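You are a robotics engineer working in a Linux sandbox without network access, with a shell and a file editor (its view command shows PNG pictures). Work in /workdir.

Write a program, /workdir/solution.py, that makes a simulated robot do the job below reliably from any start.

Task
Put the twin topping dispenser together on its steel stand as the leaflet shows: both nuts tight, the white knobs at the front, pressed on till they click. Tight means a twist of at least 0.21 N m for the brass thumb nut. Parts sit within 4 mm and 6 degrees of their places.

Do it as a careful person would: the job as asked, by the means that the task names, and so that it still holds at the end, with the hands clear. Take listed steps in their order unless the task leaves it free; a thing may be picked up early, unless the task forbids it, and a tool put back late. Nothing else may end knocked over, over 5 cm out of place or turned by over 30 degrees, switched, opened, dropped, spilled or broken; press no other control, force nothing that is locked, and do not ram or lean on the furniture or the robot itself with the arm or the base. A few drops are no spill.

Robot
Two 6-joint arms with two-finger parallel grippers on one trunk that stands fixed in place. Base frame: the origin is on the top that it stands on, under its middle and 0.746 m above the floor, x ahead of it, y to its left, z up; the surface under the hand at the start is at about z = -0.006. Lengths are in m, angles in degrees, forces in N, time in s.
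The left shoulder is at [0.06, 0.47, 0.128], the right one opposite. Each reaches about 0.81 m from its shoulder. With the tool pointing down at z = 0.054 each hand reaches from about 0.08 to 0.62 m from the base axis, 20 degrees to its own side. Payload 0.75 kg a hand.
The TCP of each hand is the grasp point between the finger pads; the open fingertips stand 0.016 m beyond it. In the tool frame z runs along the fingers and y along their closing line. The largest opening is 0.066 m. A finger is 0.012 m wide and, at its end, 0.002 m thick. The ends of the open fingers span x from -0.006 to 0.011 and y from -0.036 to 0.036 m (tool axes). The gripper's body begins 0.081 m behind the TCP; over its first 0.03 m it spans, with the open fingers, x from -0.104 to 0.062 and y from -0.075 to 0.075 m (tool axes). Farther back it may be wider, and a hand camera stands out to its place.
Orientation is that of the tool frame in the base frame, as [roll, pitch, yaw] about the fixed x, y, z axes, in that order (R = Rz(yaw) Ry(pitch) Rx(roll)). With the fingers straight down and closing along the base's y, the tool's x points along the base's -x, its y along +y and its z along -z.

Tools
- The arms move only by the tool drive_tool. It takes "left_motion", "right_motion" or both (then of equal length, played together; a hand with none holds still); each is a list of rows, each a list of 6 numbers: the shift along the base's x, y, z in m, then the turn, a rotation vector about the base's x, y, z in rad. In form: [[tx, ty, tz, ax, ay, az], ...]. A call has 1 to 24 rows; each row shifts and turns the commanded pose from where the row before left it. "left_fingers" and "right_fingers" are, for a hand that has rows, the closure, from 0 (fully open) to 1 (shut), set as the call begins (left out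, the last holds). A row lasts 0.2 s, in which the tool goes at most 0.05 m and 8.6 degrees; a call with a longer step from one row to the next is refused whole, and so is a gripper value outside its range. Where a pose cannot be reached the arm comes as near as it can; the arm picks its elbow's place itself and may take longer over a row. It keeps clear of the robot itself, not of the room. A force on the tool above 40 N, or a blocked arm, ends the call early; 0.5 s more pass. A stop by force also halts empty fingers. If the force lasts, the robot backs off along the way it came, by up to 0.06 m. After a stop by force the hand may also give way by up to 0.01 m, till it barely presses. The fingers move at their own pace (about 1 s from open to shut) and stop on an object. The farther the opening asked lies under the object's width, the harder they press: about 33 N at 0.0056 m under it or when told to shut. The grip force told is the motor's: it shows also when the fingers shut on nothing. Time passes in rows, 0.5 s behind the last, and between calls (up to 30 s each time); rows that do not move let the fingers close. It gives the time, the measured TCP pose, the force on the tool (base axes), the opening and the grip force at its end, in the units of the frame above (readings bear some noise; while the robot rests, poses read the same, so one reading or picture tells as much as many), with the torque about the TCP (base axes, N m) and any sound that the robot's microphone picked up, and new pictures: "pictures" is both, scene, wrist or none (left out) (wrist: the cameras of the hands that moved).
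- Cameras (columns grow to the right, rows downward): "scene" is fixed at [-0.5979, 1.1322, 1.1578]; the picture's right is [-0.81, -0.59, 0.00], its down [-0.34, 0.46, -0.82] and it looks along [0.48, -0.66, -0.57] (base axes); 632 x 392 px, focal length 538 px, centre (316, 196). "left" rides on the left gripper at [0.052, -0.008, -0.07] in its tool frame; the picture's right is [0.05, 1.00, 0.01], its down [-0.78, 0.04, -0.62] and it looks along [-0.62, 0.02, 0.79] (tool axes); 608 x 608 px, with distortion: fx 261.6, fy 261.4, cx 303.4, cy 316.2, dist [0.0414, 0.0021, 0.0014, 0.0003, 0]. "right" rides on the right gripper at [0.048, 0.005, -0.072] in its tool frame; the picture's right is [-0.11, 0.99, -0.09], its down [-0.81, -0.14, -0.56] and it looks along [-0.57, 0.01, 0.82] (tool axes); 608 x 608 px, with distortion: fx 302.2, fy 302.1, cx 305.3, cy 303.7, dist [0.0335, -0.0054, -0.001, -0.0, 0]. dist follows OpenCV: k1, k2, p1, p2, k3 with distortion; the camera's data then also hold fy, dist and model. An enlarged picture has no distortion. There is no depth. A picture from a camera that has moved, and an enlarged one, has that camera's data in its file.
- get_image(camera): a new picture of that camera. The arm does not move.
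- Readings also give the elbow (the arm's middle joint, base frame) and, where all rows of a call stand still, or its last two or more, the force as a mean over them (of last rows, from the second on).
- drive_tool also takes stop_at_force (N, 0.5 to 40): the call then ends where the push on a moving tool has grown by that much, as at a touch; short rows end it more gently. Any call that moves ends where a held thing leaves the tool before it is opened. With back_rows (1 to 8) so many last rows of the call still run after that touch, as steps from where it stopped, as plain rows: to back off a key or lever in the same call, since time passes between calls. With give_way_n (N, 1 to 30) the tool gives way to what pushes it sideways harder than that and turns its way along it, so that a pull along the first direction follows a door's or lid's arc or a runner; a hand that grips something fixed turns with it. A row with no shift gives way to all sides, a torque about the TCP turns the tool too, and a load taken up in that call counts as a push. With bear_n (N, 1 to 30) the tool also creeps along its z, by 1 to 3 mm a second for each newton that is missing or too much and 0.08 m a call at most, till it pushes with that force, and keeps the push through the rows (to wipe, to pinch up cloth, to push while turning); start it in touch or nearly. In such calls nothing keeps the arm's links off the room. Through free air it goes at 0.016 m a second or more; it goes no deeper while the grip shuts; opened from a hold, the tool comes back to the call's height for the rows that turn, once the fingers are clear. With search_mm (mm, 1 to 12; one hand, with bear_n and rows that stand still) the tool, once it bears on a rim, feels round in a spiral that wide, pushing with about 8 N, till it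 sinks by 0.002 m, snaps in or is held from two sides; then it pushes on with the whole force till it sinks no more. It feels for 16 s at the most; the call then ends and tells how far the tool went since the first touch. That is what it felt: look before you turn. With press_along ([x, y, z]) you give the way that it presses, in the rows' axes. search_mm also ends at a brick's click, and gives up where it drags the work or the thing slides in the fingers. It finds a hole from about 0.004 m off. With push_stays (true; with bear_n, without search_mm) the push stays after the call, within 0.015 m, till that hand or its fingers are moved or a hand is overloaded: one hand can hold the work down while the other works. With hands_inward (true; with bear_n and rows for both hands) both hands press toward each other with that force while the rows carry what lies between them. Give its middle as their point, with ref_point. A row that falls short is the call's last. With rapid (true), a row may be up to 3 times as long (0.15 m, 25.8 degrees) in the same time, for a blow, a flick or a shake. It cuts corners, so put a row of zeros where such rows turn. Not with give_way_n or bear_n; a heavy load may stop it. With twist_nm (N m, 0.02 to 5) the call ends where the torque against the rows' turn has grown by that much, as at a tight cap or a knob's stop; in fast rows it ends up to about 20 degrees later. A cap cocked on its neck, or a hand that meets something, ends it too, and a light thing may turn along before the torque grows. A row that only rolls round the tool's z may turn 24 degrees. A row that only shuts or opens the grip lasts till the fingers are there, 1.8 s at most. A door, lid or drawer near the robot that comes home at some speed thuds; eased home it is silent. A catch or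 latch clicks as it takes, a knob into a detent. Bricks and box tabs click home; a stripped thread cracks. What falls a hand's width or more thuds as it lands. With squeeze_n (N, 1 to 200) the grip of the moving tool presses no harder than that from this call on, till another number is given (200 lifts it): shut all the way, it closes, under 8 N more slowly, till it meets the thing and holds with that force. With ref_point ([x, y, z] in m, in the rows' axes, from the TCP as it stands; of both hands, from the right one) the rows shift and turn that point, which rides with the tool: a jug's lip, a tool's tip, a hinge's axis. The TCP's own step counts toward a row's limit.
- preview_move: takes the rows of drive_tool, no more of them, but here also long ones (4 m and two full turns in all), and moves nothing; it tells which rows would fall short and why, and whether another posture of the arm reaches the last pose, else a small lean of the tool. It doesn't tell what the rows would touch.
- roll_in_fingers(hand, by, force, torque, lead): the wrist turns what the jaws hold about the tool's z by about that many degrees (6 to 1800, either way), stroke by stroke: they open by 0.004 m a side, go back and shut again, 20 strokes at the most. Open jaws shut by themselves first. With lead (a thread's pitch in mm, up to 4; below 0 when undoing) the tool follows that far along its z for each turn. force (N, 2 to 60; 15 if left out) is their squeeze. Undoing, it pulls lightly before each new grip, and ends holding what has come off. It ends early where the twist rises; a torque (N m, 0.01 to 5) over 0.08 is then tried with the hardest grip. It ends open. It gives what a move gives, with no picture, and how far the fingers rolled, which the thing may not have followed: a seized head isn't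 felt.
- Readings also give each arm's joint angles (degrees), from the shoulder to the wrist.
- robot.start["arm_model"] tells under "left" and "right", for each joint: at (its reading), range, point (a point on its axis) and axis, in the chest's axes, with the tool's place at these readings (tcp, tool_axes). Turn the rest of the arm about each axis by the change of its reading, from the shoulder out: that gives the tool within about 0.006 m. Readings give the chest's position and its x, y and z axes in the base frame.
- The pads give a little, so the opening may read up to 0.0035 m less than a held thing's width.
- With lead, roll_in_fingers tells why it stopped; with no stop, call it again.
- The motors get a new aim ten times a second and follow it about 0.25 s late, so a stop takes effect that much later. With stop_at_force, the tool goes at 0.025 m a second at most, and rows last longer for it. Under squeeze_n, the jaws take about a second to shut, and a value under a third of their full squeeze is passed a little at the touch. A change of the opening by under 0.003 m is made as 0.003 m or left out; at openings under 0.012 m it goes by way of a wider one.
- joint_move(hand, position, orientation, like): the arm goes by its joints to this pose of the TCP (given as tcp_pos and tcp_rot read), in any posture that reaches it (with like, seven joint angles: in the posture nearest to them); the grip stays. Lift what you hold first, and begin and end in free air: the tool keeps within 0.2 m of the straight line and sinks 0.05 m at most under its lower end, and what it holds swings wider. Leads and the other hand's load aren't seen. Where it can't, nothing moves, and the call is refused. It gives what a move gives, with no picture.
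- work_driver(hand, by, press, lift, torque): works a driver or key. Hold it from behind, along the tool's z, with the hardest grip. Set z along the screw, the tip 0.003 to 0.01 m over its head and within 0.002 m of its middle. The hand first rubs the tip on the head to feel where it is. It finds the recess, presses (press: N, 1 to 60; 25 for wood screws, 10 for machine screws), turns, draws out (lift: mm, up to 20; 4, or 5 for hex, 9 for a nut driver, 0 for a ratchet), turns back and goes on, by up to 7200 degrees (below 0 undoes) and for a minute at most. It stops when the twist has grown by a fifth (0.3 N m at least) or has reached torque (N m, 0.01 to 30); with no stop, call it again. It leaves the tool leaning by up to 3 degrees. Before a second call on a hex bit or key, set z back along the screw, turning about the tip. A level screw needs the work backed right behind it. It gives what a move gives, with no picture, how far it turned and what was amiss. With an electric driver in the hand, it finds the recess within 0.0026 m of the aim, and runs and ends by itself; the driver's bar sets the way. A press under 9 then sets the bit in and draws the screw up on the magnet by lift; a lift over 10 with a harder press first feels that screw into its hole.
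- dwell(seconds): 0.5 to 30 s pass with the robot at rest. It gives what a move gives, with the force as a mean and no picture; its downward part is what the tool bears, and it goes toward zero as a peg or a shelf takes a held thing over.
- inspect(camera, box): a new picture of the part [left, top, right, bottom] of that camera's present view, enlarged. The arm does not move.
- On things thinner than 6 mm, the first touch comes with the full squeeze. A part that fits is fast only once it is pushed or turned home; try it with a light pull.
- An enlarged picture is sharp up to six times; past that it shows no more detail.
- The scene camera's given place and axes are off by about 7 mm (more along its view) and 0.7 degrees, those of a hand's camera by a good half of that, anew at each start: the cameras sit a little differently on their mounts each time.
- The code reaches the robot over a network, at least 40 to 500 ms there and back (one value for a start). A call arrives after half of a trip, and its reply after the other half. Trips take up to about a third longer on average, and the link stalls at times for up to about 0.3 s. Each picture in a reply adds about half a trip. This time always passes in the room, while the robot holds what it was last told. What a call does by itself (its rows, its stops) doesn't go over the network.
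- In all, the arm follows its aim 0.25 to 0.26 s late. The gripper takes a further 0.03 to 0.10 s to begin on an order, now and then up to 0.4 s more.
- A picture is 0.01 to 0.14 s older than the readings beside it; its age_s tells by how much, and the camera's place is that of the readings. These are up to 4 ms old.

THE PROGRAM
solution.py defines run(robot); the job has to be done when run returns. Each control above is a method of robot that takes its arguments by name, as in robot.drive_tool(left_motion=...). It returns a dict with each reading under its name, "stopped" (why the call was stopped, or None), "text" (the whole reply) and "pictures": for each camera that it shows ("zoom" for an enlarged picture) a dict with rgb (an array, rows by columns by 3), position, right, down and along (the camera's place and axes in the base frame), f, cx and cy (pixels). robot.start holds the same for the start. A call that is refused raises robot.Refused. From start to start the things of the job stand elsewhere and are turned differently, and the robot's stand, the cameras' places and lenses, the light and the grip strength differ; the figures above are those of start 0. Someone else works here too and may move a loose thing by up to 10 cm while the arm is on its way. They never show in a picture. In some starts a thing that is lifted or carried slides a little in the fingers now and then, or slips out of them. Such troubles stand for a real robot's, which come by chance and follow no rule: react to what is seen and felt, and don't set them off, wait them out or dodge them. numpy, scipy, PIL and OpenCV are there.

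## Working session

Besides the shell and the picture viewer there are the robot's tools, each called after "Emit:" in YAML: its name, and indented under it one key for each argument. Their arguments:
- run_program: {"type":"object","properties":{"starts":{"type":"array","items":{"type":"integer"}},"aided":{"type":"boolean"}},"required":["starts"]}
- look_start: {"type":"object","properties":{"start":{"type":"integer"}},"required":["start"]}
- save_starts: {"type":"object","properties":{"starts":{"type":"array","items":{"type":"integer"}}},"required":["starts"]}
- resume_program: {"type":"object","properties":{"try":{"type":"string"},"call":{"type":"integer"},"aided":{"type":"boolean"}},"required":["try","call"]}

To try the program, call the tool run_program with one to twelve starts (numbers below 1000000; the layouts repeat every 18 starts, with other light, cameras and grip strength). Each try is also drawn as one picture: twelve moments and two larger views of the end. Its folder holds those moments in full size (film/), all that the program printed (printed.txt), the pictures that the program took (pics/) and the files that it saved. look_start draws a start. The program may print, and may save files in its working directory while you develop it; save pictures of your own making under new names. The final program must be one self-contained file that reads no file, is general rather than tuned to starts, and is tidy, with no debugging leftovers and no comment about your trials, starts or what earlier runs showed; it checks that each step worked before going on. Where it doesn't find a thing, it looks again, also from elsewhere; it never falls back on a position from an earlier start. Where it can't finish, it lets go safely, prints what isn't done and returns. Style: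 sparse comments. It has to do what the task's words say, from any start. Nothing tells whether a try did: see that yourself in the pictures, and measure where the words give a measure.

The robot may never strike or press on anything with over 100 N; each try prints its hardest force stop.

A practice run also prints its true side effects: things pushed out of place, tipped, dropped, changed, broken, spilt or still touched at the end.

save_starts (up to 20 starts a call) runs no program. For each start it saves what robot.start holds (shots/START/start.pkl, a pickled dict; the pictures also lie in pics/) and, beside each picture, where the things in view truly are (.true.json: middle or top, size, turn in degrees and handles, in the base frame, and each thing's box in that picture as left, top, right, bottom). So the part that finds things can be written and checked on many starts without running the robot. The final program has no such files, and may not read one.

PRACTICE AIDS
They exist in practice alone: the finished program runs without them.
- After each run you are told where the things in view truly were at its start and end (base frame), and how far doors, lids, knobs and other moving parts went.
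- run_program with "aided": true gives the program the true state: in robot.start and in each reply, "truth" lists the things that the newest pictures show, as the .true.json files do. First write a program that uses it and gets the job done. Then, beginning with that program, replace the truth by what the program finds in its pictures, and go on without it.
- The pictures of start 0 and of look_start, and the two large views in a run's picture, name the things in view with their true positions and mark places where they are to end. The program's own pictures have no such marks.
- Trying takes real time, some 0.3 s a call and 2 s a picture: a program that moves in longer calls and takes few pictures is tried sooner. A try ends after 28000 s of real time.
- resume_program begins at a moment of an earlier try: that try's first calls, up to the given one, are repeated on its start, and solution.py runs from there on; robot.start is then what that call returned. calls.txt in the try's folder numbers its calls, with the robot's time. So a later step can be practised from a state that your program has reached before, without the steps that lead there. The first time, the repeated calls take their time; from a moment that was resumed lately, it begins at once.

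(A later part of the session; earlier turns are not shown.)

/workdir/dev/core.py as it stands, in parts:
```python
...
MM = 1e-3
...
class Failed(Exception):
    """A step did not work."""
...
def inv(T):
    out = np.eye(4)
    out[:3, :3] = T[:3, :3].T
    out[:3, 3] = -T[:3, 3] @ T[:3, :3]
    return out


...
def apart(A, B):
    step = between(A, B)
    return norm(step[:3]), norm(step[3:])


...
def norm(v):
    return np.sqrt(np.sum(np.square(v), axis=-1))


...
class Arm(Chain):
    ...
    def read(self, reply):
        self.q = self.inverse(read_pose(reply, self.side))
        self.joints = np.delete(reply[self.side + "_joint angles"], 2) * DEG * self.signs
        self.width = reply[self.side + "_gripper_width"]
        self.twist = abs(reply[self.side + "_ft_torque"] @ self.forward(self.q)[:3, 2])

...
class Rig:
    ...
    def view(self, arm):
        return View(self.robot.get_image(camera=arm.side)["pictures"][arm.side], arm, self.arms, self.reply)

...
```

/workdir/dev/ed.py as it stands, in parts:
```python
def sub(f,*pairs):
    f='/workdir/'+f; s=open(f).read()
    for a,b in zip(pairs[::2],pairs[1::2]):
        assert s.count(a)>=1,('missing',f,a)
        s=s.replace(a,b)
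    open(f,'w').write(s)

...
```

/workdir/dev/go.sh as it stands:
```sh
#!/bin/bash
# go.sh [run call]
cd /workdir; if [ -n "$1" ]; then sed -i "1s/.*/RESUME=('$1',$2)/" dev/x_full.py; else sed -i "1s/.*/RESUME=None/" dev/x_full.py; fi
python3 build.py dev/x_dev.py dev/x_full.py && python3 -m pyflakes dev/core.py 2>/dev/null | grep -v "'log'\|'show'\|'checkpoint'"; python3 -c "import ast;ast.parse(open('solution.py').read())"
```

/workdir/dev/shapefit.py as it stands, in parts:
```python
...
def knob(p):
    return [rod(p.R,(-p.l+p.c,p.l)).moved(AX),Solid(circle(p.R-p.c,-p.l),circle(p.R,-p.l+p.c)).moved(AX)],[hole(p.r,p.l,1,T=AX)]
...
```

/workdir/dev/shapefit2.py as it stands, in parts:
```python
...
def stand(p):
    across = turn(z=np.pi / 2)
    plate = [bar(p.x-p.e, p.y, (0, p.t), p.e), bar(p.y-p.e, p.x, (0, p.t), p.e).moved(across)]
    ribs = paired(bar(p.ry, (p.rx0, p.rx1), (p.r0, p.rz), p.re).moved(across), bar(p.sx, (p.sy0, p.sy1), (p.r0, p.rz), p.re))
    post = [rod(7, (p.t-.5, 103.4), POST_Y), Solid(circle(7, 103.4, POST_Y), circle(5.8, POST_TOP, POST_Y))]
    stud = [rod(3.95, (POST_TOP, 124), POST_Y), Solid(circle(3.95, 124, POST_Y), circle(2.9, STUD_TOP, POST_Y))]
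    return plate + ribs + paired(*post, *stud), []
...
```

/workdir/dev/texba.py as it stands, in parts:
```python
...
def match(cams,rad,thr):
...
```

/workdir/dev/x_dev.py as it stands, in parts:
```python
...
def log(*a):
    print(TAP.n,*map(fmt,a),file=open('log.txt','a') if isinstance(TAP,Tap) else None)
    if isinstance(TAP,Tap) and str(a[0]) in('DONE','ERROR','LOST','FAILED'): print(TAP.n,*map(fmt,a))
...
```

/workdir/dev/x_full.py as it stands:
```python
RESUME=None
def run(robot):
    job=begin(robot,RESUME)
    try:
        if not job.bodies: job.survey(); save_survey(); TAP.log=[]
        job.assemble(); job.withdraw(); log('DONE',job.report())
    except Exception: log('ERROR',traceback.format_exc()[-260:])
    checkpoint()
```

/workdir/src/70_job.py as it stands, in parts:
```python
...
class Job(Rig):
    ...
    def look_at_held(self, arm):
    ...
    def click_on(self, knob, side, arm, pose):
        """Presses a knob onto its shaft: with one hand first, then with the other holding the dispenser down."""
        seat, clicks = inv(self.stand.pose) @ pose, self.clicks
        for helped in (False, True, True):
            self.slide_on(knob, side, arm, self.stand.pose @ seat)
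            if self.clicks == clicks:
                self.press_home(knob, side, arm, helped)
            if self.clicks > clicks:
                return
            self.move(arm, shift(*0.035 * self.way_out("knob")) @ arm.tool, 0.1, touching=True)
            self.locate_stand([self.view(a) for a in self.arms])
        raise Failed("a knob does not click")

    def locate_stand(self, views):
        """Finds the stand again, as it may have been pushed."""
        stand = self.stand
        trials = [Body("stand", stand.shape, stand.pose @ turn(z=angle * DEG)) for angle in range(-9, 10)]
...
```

Emit:
run_program:
  starts: [129,131,132,133,134,135]

```text
start 129: the program ran to its end; ended at 1742 s after 941 calls; force stops 0; side effects: none; picture: runs/075_start129/film.png
truly, at the start (base frame, m): spill dish middle [0.157, -0.207, 0.009], turned -178.0 degrees; dispenser bridge middle [0.268, 0.043, 0.015], turned 88.0 degrees; topping chute middle [0.516, 0.027, 0.028], turned 52.0 degrees; paddle wheel middle [0.519, 0.368, 0.02], turned -125.0 degrees; topping hopper middle [0.558, 0.206, 0.066], turned 25.0 degrees; hopper lid middle [0.432, 0.256, 0.014], turned 144.0 degrees; topping chute middle [0.237, -0.32, 0.028], turned -113.0 degrees; paddle wheel middle [0.336, -0.342, 0.02], turned -112.0 degrees; topping hopper middle [0.421, -0.208, 0.066], turned 101.0 degrees; hopper lid middle [0.442, -0.37, 0.014], turned 173.0 degrees; brass thumb nut middle [0.177, 0.153, 0.007], turned 79.0 degrees; paddle knob middle [0.198, 0.332, 0.021], turned 78.0 degrees; brass thumb nut middle [0.133, -0.003, 0.007], turned 32.0 degrees; paddle knob middle [0.183, 0.261, 0.021], turned 78.0 degrees; dispenser stand middle [0.39, 0.029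, 0.066], turned -93.0 degrees; bridge rest middle [0.268, 0.043, 0.005], turned -92.0 degrees
truly, at the end (base frame, m): spill dish middle [0.389, 0.027, 0.023], turned -93.0 degrees; dispenser bridge middle [0.391, 0.03, 0.116], turned 87.0 degrees; topping chute middle [0.394, 0.084, 0.124], turned 87.0 degrees; topping hopper middle [0.394, 0.084, 0.209], turned 87.0 degrees; hopper lid middle [0.394, 0.083, 0.283], turned -93.0 degrees; topping chute middle [0.388, -0.025, 0.124], turned 87.0 degrees; topping hopper middle [0.388, -0.024, 0.209], turned 87.0 degrees; hopper lid middle [0.388, -0.024, 0.283], turned -93.0 degrees; brass thumb nut middle [0.397, 0.163, 0.129], turned 63.0 degrees; paddle knob middle [0.345, 0.087, 0.151], turned -93.0 degrees; brass thumb nut middle [0.382, -0.106, 0.129], turned -4.0 degrees; paddle knob middle [0.339, -0.022, 0.151], turned -93.0 degrees; knob rest middle [0.191, 0.296, 0.003], turned -102.0 degrees; leaflet middle [0.626, -0.346, 0.131], turned -96.0 degrees
941 DONE The dispenser is put together.

start 131: the program ran to its end; ended at 2065 s after 1021 calls; force stops 0; side effects: none; picture: runs/075_start131/film.png
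truly, at the start (base frame, m): spill dish middle [0.077, -0.305, 0.009], turned 161.0 degrees; dispenser bridge middle [0.133, 0.01, 0.016], turned 90.0 degrees; topping chute middle [0.252, 0.461, 0.026], turned 161.0 degrees; paddle wheel middle [0.294, 0.321, 0.019], turned -71.0 degrees; topping hopper middle [0.49, 0.115, 0.061], turned -109.0 degrees; hopper lid middle [0.448, 0.307, 0.013], turned -100.0 degrees; topping chute middle [0.121, -0.232, 0.026], turned -127.0 degrees; paddle wheel middle [0.219, -0.322, 0.019], turned -100.0 degrees; topping hopper middle [0.262, -0.186, 0.061], turned -83.0 degrees; hopper lid middle [0.37, -0.249, 0.013], turned -123.0 degrees; brass thumb nut middle [0.189, 0.259, 0.008], turned -111.0 degrees; paddle knob middle [0.136, 0.292, 0.022], turned 104.0 degrees; brass thumb nut middle [0.193, -0.121, 0.008], turned -93.0 degrees; paddle knob middle [0.135, 0.218, 0.021], turned 97.0 degrees; dispenser stand middle [0.308, 0.039, 0.061], turned -85.0 degrees; bridge rest middle [0.141, 0.02, 0.006], turned -93.0 degrees
truly, at the end (base frame, m): spill dish middle [0.309, 0.04, 0.022], turned 94.0 degrees; dispenser bridge middle [0.309, 0.038, 0.106], turned 95.0 degrees; topping chute middle [0.305, 0.087, 0.113], turned 94.0 degrees; topping hopper middle [0.305, 0.087, 0.19], turned -86.0 degrees; hopper lid middle [0.305, 0.088, 0.256], turned -86.0 degrees; topping chute middle [0.313, -0.011, 0.113], turned -85.0 degrees; topping hopper middle [0.313, -0.011, 0.19], turned -85.0 degrees; hopper lid middle [0.313, -0.012, 0.256], turned -85.0 degrees; brass thumb nut middle [0.299, 0.16, 0.117], turned -98.0 degrees; paddle knob middle [0.271, -0.014, 0.137], turned -85.0 degrees; brass thumb nut middle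 [0.318, -0.082, 0.117], turned -165.0 degrees; paddle knob middle [0.262, 0.083, 0.137], turned -85.0 degrees; leaflet middle [0.574, -0.292, 0.13], turned -91.0 degrees; knob rest middle [0.135, 0.254, 0.004], turned -91.0 degrees; wooden g letter middle [0.339, -0.808, 0.037], turned -91.0 degrees; wooden r letter middle [0.26, -0.807, 0.037], turned 89.0 degrees
559 FAILED a chute has been moved
1021 DONE The dispenser is put together.

start 132: the program ran to its end; ended at 2967 s after 1318 calls; force stops 0; side effects: none; picture: runs/075_start132/film.png
truly, at the start (base frame, m): spill dish middle [0.393, -0.424, 0.001], turned 36.0 degrees; dispenser bridge middle [0.198, 0.033, 0.008], turned 80.0 degrees; topping chute middle [0.551, 0.257, 0.017], turned -129.0 degrees; paddle wheel middle [0.37, 0.327, 0.011], turned -58.0 degrees; topping hopper middle [0.484, 0.149, 0.051], turned -146.0 degrees; hopper lid middle [0.511, 0.329, 0.005], turned 115.0 degrees; topping chute middle [0.522, -0.031, 0.017], turned 153.0 degrees; paddle wheel middle [0.307, -0.181, 0.011], turned -80.0 degrees; topping hopper middle [0.446, -0.15, 0.051], turned 105.0 degrees; hopper lid middle [0.193, -0.237, 0.005], turned -166.0 degrees; brass thumb nut middle [0.287, 0.255, -0.001], turned 51.0 degrees; paddle knob middle [0.244, 0.449, 0.013], turned -23.0 degrees; brass thumb nut middle [0.211, -0.132, -0.001], turned 15.0 degrees; paddle knob middle [0.218, 0.384, 0.013], turned 68.0 degrees; dispenser stand middle [0.369, 0.044, 0.051], turned -83.0 degrees; bridge rest middle [0.205, 0.059, -0.002], turned -105.0 degrees
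truly, at the end (base frame, m): spill dish middle [0.373, 0.043, 0.013], turned 99.0 degrees; dispenser bridge middle [0.374, 0.043, 0.095], turned 99.0 degrees; topping chute middle [0.366, 0.091, 0.102], turned 99.0 degrees; topping hopper middle [0.366, 0.091, 0.178], turned -81.0 degrees; hopper lid middle [0.367, 0.091, 0.243], turned 99.0 degrees; topping hopper middle [0.382, -0.003, 0.178], turned 98.0 degrees; hopper lid middle [0.382, -0.003, 0.243], turned -82.0 degrees; brass thumb nut middle [0.355, 0.16, 0.107], turned -175.0 degrees; paddle knob middle [0.339, -0.009, 0.126], turned -82.0 degrees; paddle knob middle [0.324, 0.085, 0.126], turned -81.0 degrees; knob rest middle [0.231, 0.415, -0.004], turned -112.0 degrees; leaflet middle [0.64, -0.298, 0.125], turned -91.0 degrees; wooden r letter middle [0.369, -0.798, 0.034], turned 92.0 degrees; wooden n letter middle [0.278, -0.8, 0.034], turned -88.0 degrees; wooden g letter middle [0.46, -0.795, 0.034], turned -88.0 degrees
42 FAILED a dish has been moved
1031 FAILED a knob does not click
1061 FAILED a knob has been moved
1318 DONE The dispenser is put together.

start 133: the program ran to its end; ended at 2284 s after 1099 calls; force stops 0; side effects: none; picture: runs/075_start133/film.png
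truly, at the start (base frame, m): spill dish middle [0.024, -0.271, 0.004], turned 44.0 degrees; dispenser bridge middle [0.246, 0.01, 0.01], turned 81.0 degrees; paddle wheel middle [0.431, 0.188, 0.014], turned -54.0 degrees; topping hopper middle [0.597, 0.253, 0.056], turned 164.0 degrees; hopper lid middle [0.47, 0.319, 0.008], turned -82.0 degrees; topping chute middle [0.536, -0.125, 0.021], turned 122.0 degrees; paddle wheel middle [0.32, -0.394, 0.014], turned -74.0 degrees; topping hopper middle [0.324, -0.267, 0.056], turned -26.0 degrees; hopper lid middle [0.351, -0.546, 0.008], turned -28.0 degrees; brass thumb nut middle [0.133, 0.161, 0.002], turned -44.0 degrees; paddle knob middle [0.216, 0.358, 0.016], turned 73.0 degrees; brass thumb nut middle [0.23, -0.187, 0.002], turned -175.0 degrees; paddle knob middle [0.196, 0.292, 0.016], turned 64.0 degrees; leaflet middle [0.59, -0.427, 0.13], turned -92.0 degrees; knob rest middle [0.206, 0.325, -0.001], turned -107.0 degrees
truly, at the end (base frame, m): spill dish middle [0.366, -0.055, 0.017], turned 87.0 degrees; dispenser bridge middle [0.364, -0.055, 0.102], turned 87.0 degrees; topping chute middle [0.367, -0.005, 0.109], turned -93.0 degrees; topping hopper middle [0.367, -0.005, 0.188], turned 87.0 degrees; hopper lid middle [0.367, -0.005, 0.257], turned -93.0 degrees; topping chute middle [0.363, -0.104, 0.109], turned 87.0 degrees; topping hopper middle [0.363, -0.104, 0.188], turned -93.0 degrees; hopper lid middle [0.362, -0.104, 0.257], turned 87.0 degrees; brass thumb nut middle [0.371, 0.069, 0.114], turned 2.0 degrees; paddle knob middle [0.323, -0.002, 0.134], turned -93.0 degrees; brass thumb nut middle [0.359, -0.179, 0.114], turned 176.0 degrees; knob rest middle [0.206, 0.325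, -0.001], turned -107.0 degrees; leaflet middle [0.59, -0.427, 0.13], turned -92.0 degrees
375 FAILED a nut has been moved
1099 DONE The dispenser is put together.

start 134: the program ran to its end; ended at 2176 s after 1116 calls; force stops 0; side effects: none; picture: runs/075_start134/film.png
truly, at the start (base frame, m): spill dish middle [0.374, -0.499, 0.009], turned -89.0 degrees; dispenser bridge middle [0.293, -0.072, 0.015], turned 99.0 degrees; topping chute middle [0.24, 0.351, 0.026], turned 84.0 degrees; paddle wheel middle [0.308, 0.256, 0.019], turned -53.0 degrees; topping hopper middle [0.573, -0.034, 0.061], turned 140.0 degrees; hopper lid middle [0.531, 0.117, 0.013], turned 72.0 degrees; topping chute middle [0.369, -0.259, 0.026], turned -167.0 degrees; paddle wheel middle [0.324, -0.367, 0.019], turned -72.0 degrees; topping hopper middle [0.5, -0.333, 0.061], turned -105.0 degrees; hopper lid middle [0.548, -0.51, 0.013], turned 173.0 degrees; brass thumb nut middle [0.224, 0.111, 0.007], turned -97.0 degrees; paddle knob middle [0.138, 0.207, 0.021], turned 103.0 degrees; brass thumb nut middle [0.227, -0.296, 0.007], turned -28.0 degrees; paddle knob middle [0.147, 0.14, 0.021], turned 98.0 degrees; leaflet middle [0.688, -0.371, 0.132], turned -84.0 degrees
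truly, at the end (base frame, m): spill dish middle [0.392, -0.047, 0.022], turned 94.0 degrees; dispenser bridge middle [0.39, -0.049, 0.107], turned 94.0 degrees; topping hopper middle [0.387, 0.0, 0.192], turned 94.0 degrees; hopper lid middle [0.388, 0.001, 0.259], turned 94.0 degrees; topping chute middle [0.393, -0.098, 0.114], turned -87.0 degrees; topping hopper middle [0.393, -0.098, 0.192], turned -87.0 degrees; hopper lid middle [0.393, -0.098, 0.259], turned 93.0 degrees; paddle knob middle [0.344, -0.004, 0.138], turned -85.0 degrees; brass thumb nut middle [0.399, -0.171, 0.118], turned 135.0 degrees; paddle knob middle [0.35, -0.1, 0.138], turned -87.0 degrees; leaflet middle [0.688, -0.371, 0.132], turned -84.0 degrees; knob rest middle [0.143, 0.174, 0.004], turned -82.0 degrees; bridge rest middle [0.285, -0.09, 0.005], turned -84.0 degrees
138 FAILED a nut slipped out of the fingers
758 FAILED a hopper has been moved
1116 DONE The dispenser is put together.

start 135: the program ran to its end; ended at 2328 s after 1054 calls; force stops 0; side effects: none; picture: runs/075_start135/film.png
truly, at the start (base frame, m): spill dish middle [0.067, -0.322, 0.002], turned -166.0 degrees; dispenser bridge middle [0.152, 0.007, 0.009], turned 64.0 degrees; topping chute middle [0.058, 0.287, 0.02], turned 172.0 degrees; paddle wheel middle [0.215, 0.188, 0.013], turned -99.0 degrees; topping hopper middle [0.426, 0.39, 0.056], turned -91.0 degrees; hopper lid middle [0.42, 0.261, 0.006], turned 82.0 degrees; topping chute middle [0.324, -0.339, 0.02], turned 15.0 degrees; paddle wheel middle [0.212, -0.362, 0.013], turned -96.0 degrees; topping hopper middle [0.482, -0.083, 0.056], turned -69.0 degrees; hopper lid middle [0.315, -0.464, 0.006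], turned 17.0 degrees; brass thumb nut middle [0.312, 0.143, 0.0], turned -72.0 degrees; paddle knob middle [0.142, 0.253, 0.014], turned 88.0 degrees; brass thumb nut middle [0.19, -0.205, 0.0], turned -118.0 degrees; paddle knob middle [0.14, 0.185, 0.014], turned 88.0 degrees; dispenser stand middle [0.304, -0.047, 0.056], turned -95.0 degrees; bridge rest middle [0.151, -0.004, -0.001], turned -129.0 degrees
truly, at the end (base frame, m): spill dish middle [0.304, -0.048, 0.016], turned -96.0 degrees; dispenser bridge middle [0.303, -0.048, 0.103], turned 85.0 degrees; topping chute middle [0.307, 0.002, 0.11], turned 85.0 degrees; topping hopper middle [0.307, 0.002, 0.19], turned -95.0 degrees; hopper lid middle [0.306, 0.002, 0.26], turned 85.0 degrees; topping chute middle [0.299, -0.099, 0.11], turned 85.0 degrees; topping hopper middle [0.299, -0.099, 0.19], turned -95.0 degrees; hopper lid middle [0.299, -0.099, 0.26], turned -95.0 degrees; brass thumb nut middle [0.315, 0.079, 0.115], turned 75.0 degrees; paddle knob middle [0.262, 0.005, 0.135], turned -94.0 degrees; paddle knob middle [0.254, -0.095, 0.135], turned -95.0 degrees; leaflet middle [0.548, -0.4, 0.122], turned -96.0 degrees; knob rest middle [0.141, 0.219, -0.003], turned -92.0 degrees
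535 FAILED a chute has been moved
1054 DONE The dispenser is put together.
```

```bash
cd /workdir && awk '$1>=860 && $1<=1200' runs/075_start132/log.txt | cut -c1-230 | head -170
```

```text
860 look [-0.4 1.0 0.6 | -0.0 0.0 0.3] 0.7
862 trim 1 [0.0 0.2 -0.0] [0.1 -0.0 -0.3 | -0.1 -0.2 -0.0]
863 trim 0 [0.4 0.2 0.1] [-0.2 -0.3 -0.6 | -0.1 -0.0 0.4]
864 width 0.0241 0.0248 [-0.5 -0.2 -0.7 | -0.1 -0.0 0.4]
869 rest 0.667 0.331 [0.2 -1.1 0.4 | 0.0 0.0 -0.7]
870 held [-0.0 -0.5 0.2 | -0.2 0.1 0.7] 0.646
874 held [-1.7 -0.7 -0.5 | -0.5 -0.3 0.7] 0.652
878 checkpoint 2272 s cpu 129 MB 482
878 == knob -1 right 0 lean 40 0.0328 [71.0, 25.0, 82.0, -40.0, 63.0, 83.0]
882 look [-2.9 -2.2 0.2 | -0.0 -0.0 0.7] 0.746
882 bore 0.466 1
888 look [1.1 -0.3 -0.8 | 0.0 0.0 -0.3] 0.645
890 trim 1 [-0.5 0.6 0.0] [0.0 0.4 -1.2 | -0.0 0.0 -0.2]
895 trim 4 [0.7 -0.8 0.0] [-0.2 -1.4 -3.4 | -0.6 -0.4 0.3]
896 width 0.0317 0.0328 [-0.5 -0.9 -2.9 | -0.6 -0.3 0.3]
898 held [-1.0 0.4 0.1 | 0.5 0.3 -0.4] 0.571
909 measure [-0.4 -0.2 0.3 | -0.1 0.4 -0.0] [-0.4 -0.2 -0.2 | -0.0 -0.1 0.0] [0.69, 0.7, 0.63, 0.63, 0.62, 0.0]
914 slide 1.5 [-7.1 -1.9 0.1]
915 slide 1.5 [-4.9 -2.3 0.2]
916 slide 2 [-1.6 -2.2 1.4]
917 slide 2 [-1.0 -1.1 0.8]
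920 measure [-0.5 0.4 -0.3 | 0.1 -1.2 -0.0] [1.0 0.4 0.6 | 0.0 0.6 0.4] [0.7, 0.65, 0.35, 0.0]
920 on [-45.4 -0.6 52.6]
921 push 9 18.8 [-42.3 -1.5 54.9]
922 push 11 18.8 [-39.1 -2.6 55.5]
923 push 13 18.8 [-37.2 -3.7 53.8]
924 push 14.5 18.8 [-34.7 -5.1 53.4]
925 push 16 18.8 [-33.3 -5.1 51.7]
926 push 17.5 18.8 [-32.4 -5.8 52.0]
930 stand [0.4 -0.2 -0.2 | 0.1 0.0 0.2] 0.609 0.573
940 refit [0.3, 0.27, 0.3, 0.24, 0.35, 0.29, 0.32, 0.23, 0.51, 0.31, 0.34, 0.19, 0.4, 0.32, 0.33, 0.36, 0.47, 0.34, 0.31, 0.25, 0.2, 0.2, 0.2]
940 measure [-7.0 -1.0 10.0 | -1.1 8.5 0.3] [-1.4 -0.1 -0.8 | -0.0 -0.2 0.4] [0.57, 0.54, 0.6, 0.46, 0.55, 0.0]
944 slide 1.5 [-8.3 -1.7 0.5]
945 slide 1.5 [-6.3 -2.3 0.8]
946 slide 2 [-3.5 -1.7 0.6]
947 slide 2 [-0.4 -1.7 -0.2]
950 measure [-0.2 -0.3 0.6 | 0.4 -2.1 -0.5] [0.6 0.2 0.5 | 0.0 0.2 -0.4] [0.58, 0.56, 0.42, 0.0]
950 on [-45.7 -1.3 51.8]
957 trim 4 [0.5 -0.9 0.1] [-0.3 -0.4 -3.6 | 0.7 0.6 0.2]
962 trim 4 [0.8 -0.4 0.0] [-0.7 -0.3 0.2 | 0.5 0.7 -0.1]
963 width 0.002 0.00286 [-0.3 -0.0 0.1 | 0.6 0.7 -0.0]
964 push 9 18.9 [-43.7 -1.9 50.9]
965 push 11 18.9 [-43.0 -2.1 50.6]
966 push 13 18.9 [-43.1 -2.2 48.9]
967 push 14.5 18.9 [-41.7 -2.7 50.5]
968 push 16 18.9 [-41.6 -2.6 48.8]
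969 push 17.5 18.9 [-40.7 -3.0 48.8]
970 push 19 18.9 [-40.8 -3.1 48.5]
971 push 21 18.9 [-40.4 -3.2 48.9]
972   > drive_tool stopped in row 20 (right hand): the arm was blocked (hand on something outside); the commanded pose is now the measured one
972 push 23 18.9 [-41.2 -3.7 48.9]
973   > drive_tool stopped in row 20 (right hand): the arm was blocked (hand on something outside); the commanded pose is now the measured one
973 push 25 18.9 [-39.3 -3.9 51.9]
974   > drive_tool stopped in row 20 (right hand): the arm was blocked (hand on something outside); the commanded pose is now the measured one
974 push 27 18.9 [-38.4 -3.7 52.8]
980 stand [1.0 -0.4 -0.2 | -0.0 0.1 0.5] 0.659 0.472
990 measure [-3.0 -0.8 4.9 | -0.8 7.1 1.7] [-0.4 1.9 -0.4 | -0.1 -0.2 -1.3] [0.8, 0.74, 0.56, 0.52, 0.62, 0.0]
996 slide 1.5 [-7.6 -4.2 0.7]
997 slide 1.5 [-3.1 -3.3 0.8]
998 slide 2 [-1.4 -0.8 1.3]
1001 measure [-0.4 -0.2 -0.3 | 0.2 -1.3 -0.4] [0.9 -0.5 0.5 | 0.1 0.3 0.2] [0.7, 0.58, 0.3, 0.0]
1001 on [-45.3 1.4 51.6]
1008 trim 4 [0.5 -0.1 0.0] [0.3 -1.0 -4.5 | 0.7 0.2 0.0]
1013 trim 3 [0.5 -0.5 0.0] [-0.7 -0.1 -0.7 | -0.0 0.1 -0.0]
1014 width 0.002 0.00286 [-1.1 0.4 0.5 | -0.1 0.1 -0.0]
1015 push 9 19 [-45.2 0.8 49.6]
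1016 push 11 19 [-45.2 0.5 49.3]
1017 push 13 19 [-44.9 -0.9 49.9]
1018 push 14.5 19 [-44.8 -0.7 49.9]
1019 push 16 19 [-44.7 -1.1 50.5]
1020 push 17.5 19 [-44.6 -1.2 50.5]
1021 push 19 19 [-40.2 -2.9 49.8]
1022 push 21 19 [-40.2 -3.1 50.1]
1023   > drive_tool stopped in row 20 (right hand): the arm was blocked (hand on something outside); the commanded pose is now the measured one
1023 push 23 19 [-41.1 -4.1 49.7]
1024   > drive_tool stopped in row 20 (right hand): the arm was blocked (hand on something outside); the commanded pose is now the measured one
1024 push 25 19 [-41.2 -3.1 49.5]
1025   > drive_tool stopped in row 20 (right hand): the arm was blocked (hand on something outside); the commanded pose is now the measured one
1025 push 27 19 [-41.2 -2.9 49.5]
1031 stand [4.0 0.1 0.5 | 0.0 -0.0 1.5] 0.636 0.245
1031 FAILED a knob does not click
1031 checkpoint 3288 s cpu 143 MB 482
1038 held [-0.8 0.4 0.8 | -0.2 -0.1 0.0] 0.425
1058 stand [0.2 -0.1 0.2 | 0.0 0.0 0.1] 0.583 0.563
1058 == knob -1 right 0 lean 50 0.0328 [76.0, 38.0, 69.0, -55.0, 84.0, 69.0]
1061 look [3.5 2.9 0.6 | -0.0 -0.0 -9.7] 0.295
1061 FAILED a knob has been moved
1061 checkpoint 3360 s cpu 149 MB 482
1074 stand [0.4 -0.3 0.1 | 0.0 0.1 0.1] 0.591 0.548
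1074 checkpoint 3382 s cpu 151 MB 482
1090 rated knob [(0.63, '[82.3 152.9 7.1]', 1.0), (0.6, '[82.2 153.1 7.7]', 1.0), (0.35, '[83.5 150.4 4.7]', 0.0), (0.19, '[-31.9 -64.8 3.8]', 0.0)]
1106 rated knob [(0.65, '[82.3 153.0 7.1]', 1.0), (0.64, '[82.3 153.1 7.4]', 1.0), (0.29, '[83.1 151.5 4.6]', 0.0), (0.2, '[-32.3 -64.1 3.5]', 0.0)]
1106 search 8 [(array([0.08, 0.15, 0.01]), array([-0., -0.,  1.]), 0.6498082786859317)]
1106 == knob -1 right 0 lean 50 0.0328 [76.0, 38.0, 69.0, -55.0, 84.0, 69.0]
1109 look [0.0 0.3 -0.3 | 0.0 0.0 -0.5] 0.708
1109 bore 1.01 -1
1116 look [0.4 -0.2 -0.5 | 0.0 0.0 -0.4] 0.598
1119 trim 2 [0.2 0.5 0.0] [0.4 -0.2 -1.9 | -0.4 -0.3 0.0]
1123 trim 3 [-0.3 -0.4 0.6] [-0.4 -0.1 -0.9 | -0.4 -1.8 1.8]
1124 width 0.0311 0.0328 [-0.5 -0.6 -1.3 | -0.6 -1.7 1.7]
1126 held [-0.1 -0.5 -0.0 | 0.2 0.1 0.0] 0.559
1138 measure [-0.4 0.4 0.7 | -0.1 0.5 0.7] [-2.5 0.4 -0.3 | -0.0 -0.1 -0.4] [0.78, 0.74, 0.61, 0.5, 0.6, 0.0]
1144 slide 1.5 [-6.6 -4.1 -0.4]
1145 slide 1.5 [-2.2 -4.0 -1.4]
1146 slide 2 [0.7 -2.6 0.8]
1149 measure [0.1 0.0 -0.1 | -0.0 0.3 0.2] [0.8 0.1 0.0 | -0.1 0.1 0.4] [0.74, 0.64, 0.38, 0.01]
1149 on [-44.8 1.3 50.8]
1150 push 9 19.4 [-44.5 0.5 50.1]
1151 push 11 19.4 [-43.3 -0.2 50.9]
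1152   > drive_tool heard: snap
1152 push 13 19.4 [-40.9 -1.4 53.1]
1157 stand [-0.2 0.1 -0.6 | 0.0 -0.0 0.0] 0.608 0.489
1159 seated [0.3 -0.8 0.0 | 0.0 -0.0 0.4] 0.694
1161 seated [0.1 0.3 -0.7 | -0.1 -0.0 -0.4] 0.695
1161 checkpoint 3663 s cpu 165 MB 482
1161 == knob 1 left 0 lean 50 0.0328 [-75.0, 14.0, 107.0, 63.0, 58.0, 56.0]
1167 look [-0.5 -0.4 0.0 | -0.0 -0.0 -0.4] 0.796
1167 bore 0.564 1
1171 look [0.7 1.0 0.3 | 0.0 0.0 0.2] 0.692
1172 trim 0 [0.2 0.5 -0.0] [-0.1 -0.2 -1.1 | 0.0 0.0 -0.1]
1174 trim 1 [-0.7 0.3 0.1] [0.7 0.4 0.3 | 0.1 -0.2 0.1]
1175 width 0.0309 0.0328 [0.5 0.1 0.3 | 0.0 -0.2 0.2]
1177 held [0.0 0.4 -0.5 | 0.0 0.1 0.2] 0.739
1189 measure [0.8 -1.1 -4.5 | 0.2 -1.2 0.2] [0.3 -0.9 -0.8 | 0.1 -0.0 0.0] [0.69, 0.67, 0.74, 0.66, 0.65, 0.68]
1194 slide 1.5 [-7.7 0.1 2.2]
1195 slide 1.5 [-4.1 0.8 1.9]
1196 slide 2 [-0.8 1.1 1.9]
1199 measure [0.4 0.1 -0.4 | 0.0 -0.2 0.1] [0.6 0.6 0.1 | -0.3 0.1 0.3] [0.69, 0.68, 0.23, 0.22]
1199 on [-45.3 1.6 51.8]
1200 push 9 18.7 [-43.2 0.8 54.1]
```

View /workdir/runs/075_start132/film.png

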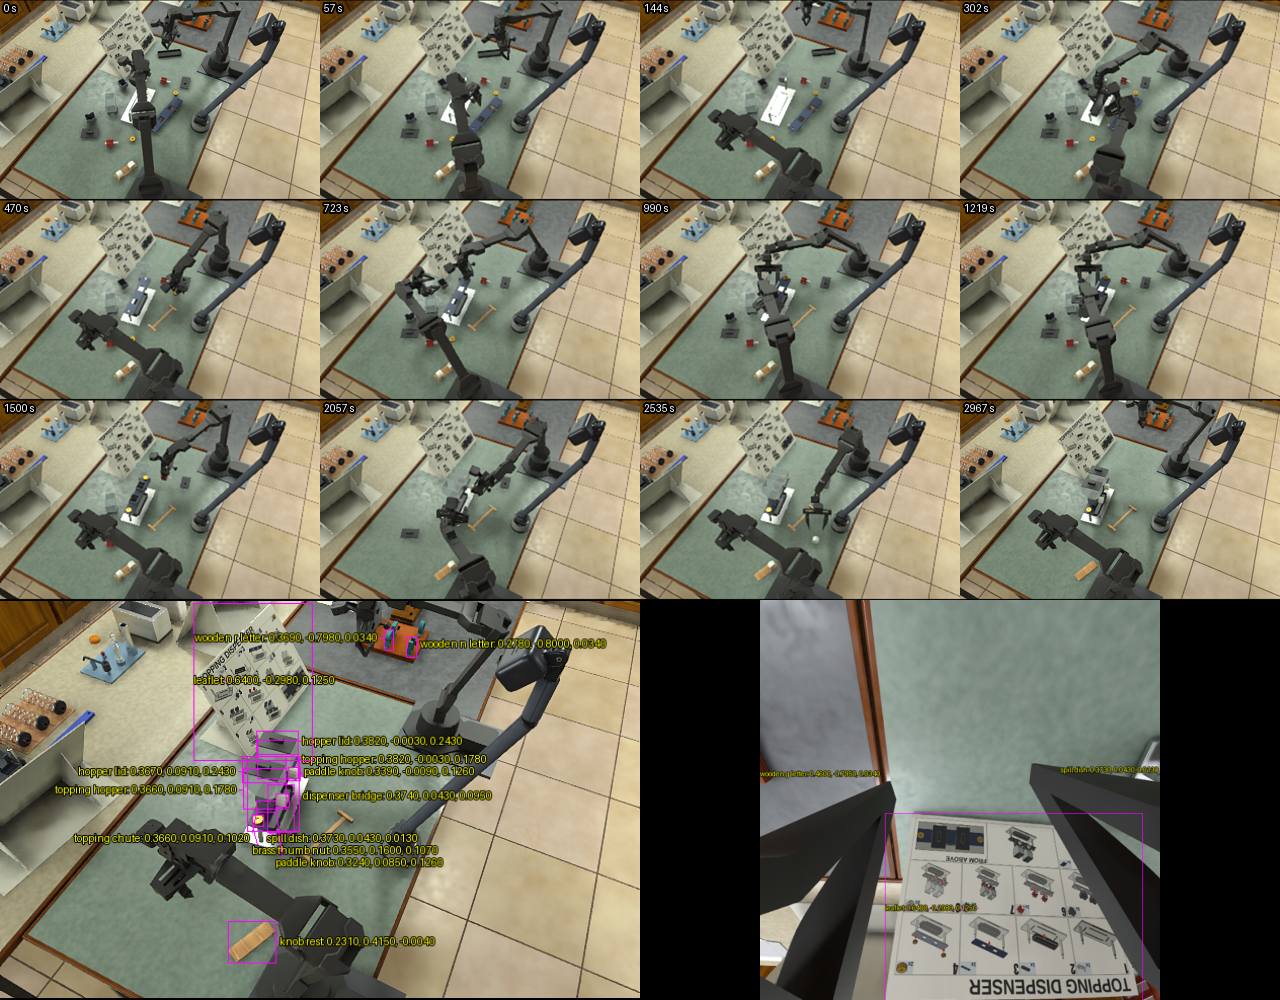

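```bash
cd /workdir && python3 - <<'E'
import glob,re
import numpy as np
for f in sorted(glob.glob('runs/0[5-7]*/log.txt')):
    L=open(f).read().splitlines()
    cur=None
    out=[]
    for l in L:
        m=re.match(r'(\d+) == (\w+)',l)
        if m:
            if cur: out.append(cur)
            cur=[l[:40]] if m.group(2)=='knob' else None
            tot=np.zeros(6); last=None
            continue
        if cur is None: continue
        m=re.match(r'\d+ (held|measure) \[([^\]]*)\]',l)
        if m:
            v=np.array([float(x) for x in m.group(2).replace('|','').split()])
            if m.group(1)=='measure': tot+=v
        m=re.match(r'\d+ push ([\d.]+)',l)
        if m:
            if float(m.group(1))==9: cur.append('| off %.0fmm %.0f°'%(np.linalg.norm(tot[:3]),np.linalg.norm(tot[4:]))); cur.append('')
            if len(cur)>1: cur[-1]=m.group(1)+('S' if cur[-1].endswith('S') else '')
        if 'snap' in l: cur[-1]+='S'
        if 'FAILED' in l: cur.append(l)
    if cur: out.append(cur)
    for c in out:
        if len(c)>3 or (len(c)==3 and c[1].startswith('| off') and int(c[1].split()[2][:-2])>=5): print(f[5:18],*c)
E
sed -n 283,366p src/70_job.py
```

```text
069_start118/ 765 == knob 1 left 0 lean 50 0.0348 [-74 | off 7mm 4° 14.5S
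072_start125/ 951 == knob -1 left 0 lean 50 0.0318 [-7 | off 0mm 1° 27 | off 2mm 10° 17.5S
075_start129/ 799 == knob 1 left 0 lean 50 0.0371 [-70 | off 7mm 5° 11S
075_start132/ 878 == knob -1 right 0 lean 40 0.0328 [7 | off 1mm 1° 17.5 | off 13mm 6° 27 | off 19mm 11° 27 1031 FAILED a knob does not click
075_start132/ 1161 == knob 1 left 0 lean 50 0.0328 [-7 | off 5mm 1° 13S
075_start133/ 880 == knob 1 left 0 lean 50 0.0342 [-77 | off 5mm 3° 11S
            heights = (apply(body.placed, corners) - apply(support.placed @ seat, corners))[:, 2]
            log("at", between(support.placed @ seat, body.placed), heights.min() / MM, heights.max() / MM)
            home = heights.mean() < (1.8 if short else 1.2) * MM and heights.max() < 2.6 * MM
            if home or reached < heights.max() < min(0.58 * entry, 6 * MM):
                return
            goal = support.placed @ seat @ inv(body.pose)
            if any(self.clearance(arm, arm.readings(goal @ shift(z=-back)), skip=(body, self.other(arm)), pieces=slice(2, 4)) < 0
                   for back in (0, 0.025, 0.05)):
                raise Failed(f"a {kind} has turned in the fingers")
            if heights.max() < reached:
                reached, height = heights.max() - MM, max(heights.mean() - 10 * MM, -1.5 * MM)
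                self.move(arm, shift(z=height) @ goal, 0.06, touching=True)
                self.wiggle(arm, body.placed[:3, 3], 0.8 * MM)
                continue
            reached = entry - 1.5 * MM
            if attempt:
                self.move(arm, shift(z=entry + 10 * MM - heights.min()) @ arm.tool, 0.15, touching=True)
            for z in (6.5, 3.5):
                self.move(arm, shift(z=entry + z * MM) @ goal, 0.1)
            self.trim(arm, shift(z=entry + 3 * MM) @ goal, body.pose[:3, 3], radius)
            self.dip(arm, shift(z=entry - 5 * MM) @ goal, body.pose[:3, 3], radius)
            if not short:
                self.wiggle(arm, body.placed[:3, 3], 1.6 * MM)
        raise Failed(f"a {kind} does not go into its seat")

    def stroke(self, arm, centre, firm, starting):
        """Turns the nut in the fingers on, bit by bit, till it resists or the hand strays.

        Tells whether it resisted, and where its centre was felt to be.
        """
        twist, step = (TIGHT, 3 * DEG) if firm else (RUNNING_TWIST, 7.5 * DEG)
        aims, height, width, stopped = arm.bearing_down(1) if starting else arm.at_ease, arm.tool[2, 3], arm.width, None
        while True:
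            point, beside = arm.tool[:3, 3], apply(inv(arm.tool), centre)[0]
            centre = apply(arm.tool, (beside, 0, 0))
            if stopped or arm.twist > twist:
                return not stopped or "torque" in stopped, centre
            if arm.q[5] > STROKE - 20 * DEG or abs(beside) > 3 * MM or abs(point[2] - height) > 5 * MM or arm.width < width - 2 * MM:
                return False, centre
            angle = min(7 * step, STROKE - arm.q[5])
            swing = apply(arm.tool @ shift(beside) @ turn(z=angle), (-beside, 0, 0)) - point
            aims = np.where(STICKY, aims, arm.at_ease + arm.steering(point) @ swing + angle * np.eye(6)[5])
            stopped = self.play({arm: arm.rows_to(aims, 7)}, twist_nm=twist)

    def run_down(self, arm, centre, raised, width):
        """Runs a nut down its stud, stroke by stroke, till it has twice withstood the full twist."""
        lowest, resisted, withstood = centre[2] + FINGERTIP + 5.5 * MM, False, 0
        for _ in range(30):
            self.set_fingers(arm, width + 0.022)
            self.anchor(arm)
            clear = arm.q + arm.correction(shift(z=max(lowest + 6 * MM - arm.tool[2, 3], 0)) @ arm.tool, (0, 0, 0), 0.02)[0]
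            self.drive({arm: [clear] * 3 + [np.r_[clear[:5], -60 * DEG if resisted else -STROKE]]}, 1, touching=True)
            log("rolled", arm.tool[:3, 3])
            goal = shift(*centre[:2], lowest + 0.8 * max(raised, 0)) @ turn(z=heading(arm.tool @ DOWN)) @ DOWN
            self.dip(arm, shift(z=MM) @ goal, (0, 0, 0.01), 0.02)
            self.reach(arm, goal, 2 * MM)
            firm, roll = resisted, arm.q[5]
            self.set_fingers(arm, 0, squeeze_n=FULL_SQUEEZE if firm else 14)
            if abs(arm.width - width) > 4 * MM:
                raise Failed("the fingers miss a nut")
            resisted, centre = self.stroke(arm, centre, firm, raised > 0.8 * THREAD)
            log("stroke", firm, resisted, raised / MM, centre, arm.q[5] / DEG, arm.width)
            raised, withstood = raised - LEAD * (arm.q[5] - roll), (withstood + 1) * (firm and resisted)
            if withstood == 2:
                return
        raise Failed("a nut turns on and on")

    def screw_on(self, nut, side, arm):
        """Tightens the nut that has been set on a stud, beginning anew after a mishap if it is still there."""
        width, raised = arm.width, THREAD
        arm.let_go()
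        for _ in range(4):
            nut.pose = self.seat("nut", side)
            with contextlib.suppress(Failed):
                return self.run_down(arm, nut.pose[:3, 3], raised, width)
            self.back_off(arm, arm.grip, 0.02)
            views = [self.view(a) for a in self.arms]
            self.locate_stand(views)
            seat = self.seat("nut", side)
            if refit(nut, [seat @ shift(z=z * MM) for z in (9, 6, 3, 0)], views, self.bodies, 1) < UNSEEN:
                raise Lost(nut, "fell off its stud")
            raised = np.clip((nut.pose - seat)[2, 3], 0, THREAD)
            log("anew", raised / MM)
        self.faults.append("a nut does not get tight")
```

```bash
cd /workdir && grep -n "def take" -A12 src/60_motion.py; grep -n "class Grip" -A22 src/*.py; grep -n "def apart" -A6 src/10_geom.py; grep -n "def resting_pose" -A25 src/65_plan.py
```

```text
47:    def take(self, body, grip):
48-        self.held, self.grip, self.held_width, self.taken_from = body, grip, self.width, body.placed
49-        body.hand_to(self)
50-
51-    def let_go(self):
52-        body, self.held = self.held, None
53-        body.hand_to(None)
54-        return body
55-
56-    def posture(self, x, y, z, inward, pitch=0, roll=0):
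57-        """Joint angles for a hand pose on this arm's own side, with angles in degrees."""
58-        lean = turn(y=-pitch * DEG) @ turn(x=-self.out * roll * DEG)
59-        return self.inverse(shift(x, self.out * y, z) @ turn(z=-self.out * inward * DEG) @ lean @ DOWN)
src/65_plan.py:24:class Grip:
src/65_plan.py-25-    """A pose of the tool in a part's frame. With a skew, the closing fingers turn the part on the table."""
src/65_plan.py-26-
src/65_plan.py-27-    def __init__(self, shape, pose, width, cost, skew=0):
src/65_plan.py-28-        self.pose, self.width, self.cost = pose, width, cost
src/65_plan.py-29-        self.skew, self.slack = skew, 0.04 * abs(skew)
src/65_plan.py-30-        points = apply(inv(pose), shape.points)
src/65_plan.py-31-        self.depth = FINGERTIP - points[np.abs(points[:, 0]) < 0.025, 2].min()
src/65_plan.py-32-
src/65_plan.py-33-    def lowest(self, poses):
src/65_plan.py-34-        """How low the hand reaches when the part has these poses."""
src/65_plan.py-35-        corners = np.concatenate([apply(T, shape.corners) for shape, T in hand_bodies(self.pose, self.width)])
src/65_plan.py-36-        return (poses[:, 2, :3] @ corners.T).min(1) + poses[:, 2, 3]
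src/65_plan.py-37-
src/65_plan.py-38-    def clears(self, shape):
src/65_plan.py-39-        hand = hand_bodies(self.pose, max(self.width + 4 * MM, self.opening(6 * MM) - 2 * MM))
src/65_plan.py-40-        return all(gap_between(piece, (shape, np.eye(4)), MM) > 0.8 * MM for piece in hand)
src/65_plan.py-41-
src/65_plan.py-42-    def opening(self, play):
src/65_plan.py-43-        return min(self.width + self.slack + play, OPENING)
src/65_plan.py-44-
src/65_plan.py-45-    def backed(self, gap):
src/65_plan.py-46-        """The pose drawn back till the fingertips are this far from the part."""
67:def apart(A, B):
68-    step = between(A, B)
69-    return norm(step[:3]), norm(step[3:])
70-
71-
72-def heading(T):
73-    return np.arctan2(T[1, 0], T[0, 0])
178:def resting_pose(rig, arm):
179-    """Where an arm can lay aside what it holds: on a free spot, or else where it was taken from."""
180-    poses = np.reshape(interim_poses(rig, arm.held), (-1, 4, 4))
181-    tools = poses[:, None] @ [arm.grip.pose, arm.grip.backed(0.03)]
182-    costs = np.maximum(arm.strain(tools), arm.strain(lifted(tools))).max(1)
183-    for i in np.argsort(costs):
184-        if costs[i] < np.inf and crowding(rig, arm, arm.held, tools[i], arm.grip.opening(7 * MM)) < np.inf:
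185-            return poses[i]
186-    return arm.taken_from
187-
188-
189-def steadying_grip(rig, arm, body, pushed):
190-    """The grip on a body that leaves the other arm room, both where it is and at the joint angles it pushes toward."""
191-    other, options = rig.other(arm), []
192-    for grip in grips_of(body.kind, rig.scale):
193-        tools = body.placed @ [grip.pose, grip.backed(0.03)]
194-        cost = arm.strain(tools).max() + grip.cost / 2 + 15 * (tools[0] - body.placed)[0, 3]
195-        if cost < np.inf:
196-            own = robot_bodies(arm, arm.readings(tools[0]), OPENING)
197-            now, ahead = (min(gap_between(a, b, 0.04) for a in own for b in robot_bodies(other, q, other.width))
198-                          for q in (other.q, pushed))
199-            if now > 0.015:
200-                options.append((cost - 40 * ahead + crowding(rig, arm, body, tools, OPENING), grip))
201-    cost, grip = min(options, key=lambda option: option[0], default=(np.inf, None))
202-    return grip if cost < np.inf else None
203-
```

```bash
cd /workdir && python3 - <<'E'
exec(open('/workdir/dev/ed.py').read())
sub('70_job',
'''        seat, clicks = inv(self.stand.pose) @ pose, self.clicks
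''','''        seat, clicks, gripped = inv(self.stand.pose) @ pose, self.clicks, knob.pose
''',
'''            self.locate_stand([self.view(a) for a in self.arms])
        raise Failed("a knob does not click")
''','''            self.locate_stand([self.view(a) for a in self.arms])
            self.look_at_held(arm)
            if apart(knob.pose, gripped)[0] > 7 * MM:
                raise Failed("a knob has slid in the fingers")
        raise Failed("a knob does not click")
''')
E
cat dev/ed.py; grep -n "def click_on" -A18 src/70_job.py; dev/go.sh 075_start132 878; cat dev/x_full.py
```

```text
def sub(f,*pairs):
    f='/workdir/'+f; s=open(f).read()
    for a,b in zip(pairs[::2],pairs[1::2]):
        assert s.count(a)>=1,('missing',f,a)
        s=s.replace(a,b)
    open(f,'w').write(s)

def rep(f,a,b,new):
    f='/workdir/'+f; s=open(f).read(); i=s.index(a); j=s.index(b,i+1) if b else len(s)
    open(f,'w').write(s[:i]+new+s[j:])
428:    def click_on(self, knob, side, arm, pose):
429-        """Presses a knob onto its shaft: with one hand first, then with the other holding the dispenser down."""
430-        seat, clicks = inv(self.stand.pose) @ pose, self.clicks
431-        for helped in (False, True, True):
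432-            self.slide_on(knob, side, arm, self.stand.pose @ seat)
433-            if self.clicks == clicks:
434-                self.press_home(knob, side, arm, helped)
435-            if self.clicks > clicks:
436-                return
437-            self.move(arm, shift(*0.035 * self.way_out("knob")) @ arm.tool, 0.1, touching=True)
438-            self.locate_stand([self.view(a) for a in self.arms])
439-        raise Failed("a knob does not click")
440-
441-    def locate_stand(self, views):
442-        """Finds the stand again, as it may have been pushed."""
443-        stand = self.stand
444-        trials = [Body("stand", stand.shape, stand.pose @ turn(z=angle * DEG)) for angle in range(-9, 10)]
445-        others = [b for b in self.bodies if b is not stand]
446-        found = best_fitting(trials, views, others, 0.03)
RESUME=('075_start132',878)
def run(robot):
    job=begin(robot,RESUME)
    try:
        if not job.bodies: job.survey(); save_survey(); TAP.log=[]
        job.assemble(); job.withdraw(); log('DONE',job.report())
    except Exception: log('ERROR',traceback.format_exc()[-260:])
    checkpoint()Traceback (most recent call last):
  File "<stdin>", line 2, in <module>
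  File "<string>", line 2, in sub
FileNotFoundError: [Errno 2] No such file or directory: '/workdir/70_job'
```

```bash
cd /workdir && python3 - <<'E'
exec(open('/workdir/dev/ed.py').read())
sub('src/70_job.py',
'''        seat, clicks = inv(self.stand.pose) @ pose, self.clicks
''','''        seat, clicks, gripped = inv(self.stand.pose) @ pose, self.clicks, knob.pose
''',
'''            self.locate_stand([self.view(a) for a in self.arms])
        raise Failed("a knob does not click")
''','''            self.locate_stand([self.view(a) for a in self.arms])
            self.look_at_held(arm)
            if apart(knob.pose, gripped)[0] > 7 * MM:
                raise Failed("a knob has slid in the fingers")
        raise Failed("a knob does not click")
''')
E
grep -n "def click_on" -A18 src/70_job.py; dev/go.sh 075_start132 878
```

```text
428:    def click_on(self, knob, side, arm, pose):
429-        """Presses a knob onto its shaft: with one hand first, then with the other holding the dispenser down."""
430-        seat, clicks, gripped = inv(self.stand.pose) @ pose, self.clicks, knob.pose
431-        for helped in (False, True, True):
432-            self.slide_on(knob, side, arm, self.stand.pose @ seat)
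433-            if self.clicks == clicks:
434-                self.press_home(knob, side, arm, helped)
435-            if self.clicks > clicks:
436-                return
437-            self.move(arm, shift(*0.035 * self.way_out("knob")) @ arm.tool, 0.1, touching=True)
438-            self.locate_stand([self.view(a) for a in self.arms])
439-            self.look_at_held(arm)
440-            if apart(knob.pose, gripped)[0] > 7 * MM:
441-                raise Failed("a knob has slid in the fingers")
442-        raise Failed("a knob does not click")
443-
444-    def locate_stand(self, views):
445-        """Finds the stand again, as it may have been pushed."""
446-        stand = self.stand
```

Emit:
resume_program:
  try: "075_start132"
  call: 878

```text
start 132: the program ran to its end; ended at 2404 s after 212 calls; force stops 0; side effects: none; picture: runs/076_start132/film.png
truly, at the start (base frame, m): spill dish middle [0.393, -0.424, 0.001], turned 36.0 degrees; dispenser bridge middle [0.198, 0.033, 0.008], turned 80.0 degrees; topping chute middle [0.551, 0.257, 0.017], turned -129.0 degrees; paddle wheel middle [0.37, 0.327, 0.011], turned -58.0 degrees; topping hopper middle [0.484, 0.149, 0.051], turned -146.0 degrees; hopper lid middle [0.511, 0.329, 0.005], turned 115.0 degrees; topping chute middle [0.522, -0.031, 0.017], turned 153.0 degrees; paddle wheel middle [0.307, -0.181, 0.011], turned -80.0 degrees; topping hopper middle [0.446, -0.15, 0.051], turned 105.0 degrees; hopper lid middle [0.193, -0.237, 0.005], turned -166.0 degrees; brass thumb nut middle [0.287, 0.255, -0.001], turned 51.0 degrees; paddle knob middle [0.244, 0.449, 0.013], turned -23.0 degrees; brass thumb nut middle [0.211, -0.132, -0.001], turned 15.0 degrees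; paddle knob middle [0.218, 0.384, 0.013], turned 68.0 degrees; dispenser stand middle [0.369, 0.044, 0.051], turned -83.0 degrees; bridge rest middle [0.205, 0.059, -0.002], turned -105.0 degrees
truly, at the end (base frame, m): spill dish middle [0.368, 0.045, 0.013], turned 97.0 degrees; dispenser bridge middle [0.368, 0.045, 0.095], turned 97.0 degrees; topping chute middle [0.363, 0.092, 0.102], turned 97.0 degrees; topping hopper middle [0.362, 0.092, 0.178], turned -83.0 degrees; hopper lid middle [0.362, 0.092, 0.243], turned 97.0 degrees; topping hopper middle [0.374, -0.003, 0.178], turned 97.0 degrees; hopper lid middle [0.373, -0.004, 0.243], turned -83.0 degrees; brass thumb nut middle [0.355, 0.162, 0.107], turned -177.0 degrees; paddle knob middle [0.331, -0.01, 0.126], turned -83.0 degrees; paddle knob middle [0.32, 0.086, 0.126], turned -82.0 degrees; knob rest middle [0.231, 0.415, -0.004], turned -112.0 degrees; leaflet middle [0.64, -0.298, 0.125], turned -91.0 degrees; wooden r letter middle [0.369, -0.798, 0.034], turned 92.0 degrees; wooden n letter middle [0.278, -0.8, 0.034], turned -88.0 degrees; wooden g letter middle [0.46, -0.795, 0.034], turned -88.0 degrees
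1090 DONE The dispenser is put together.
```

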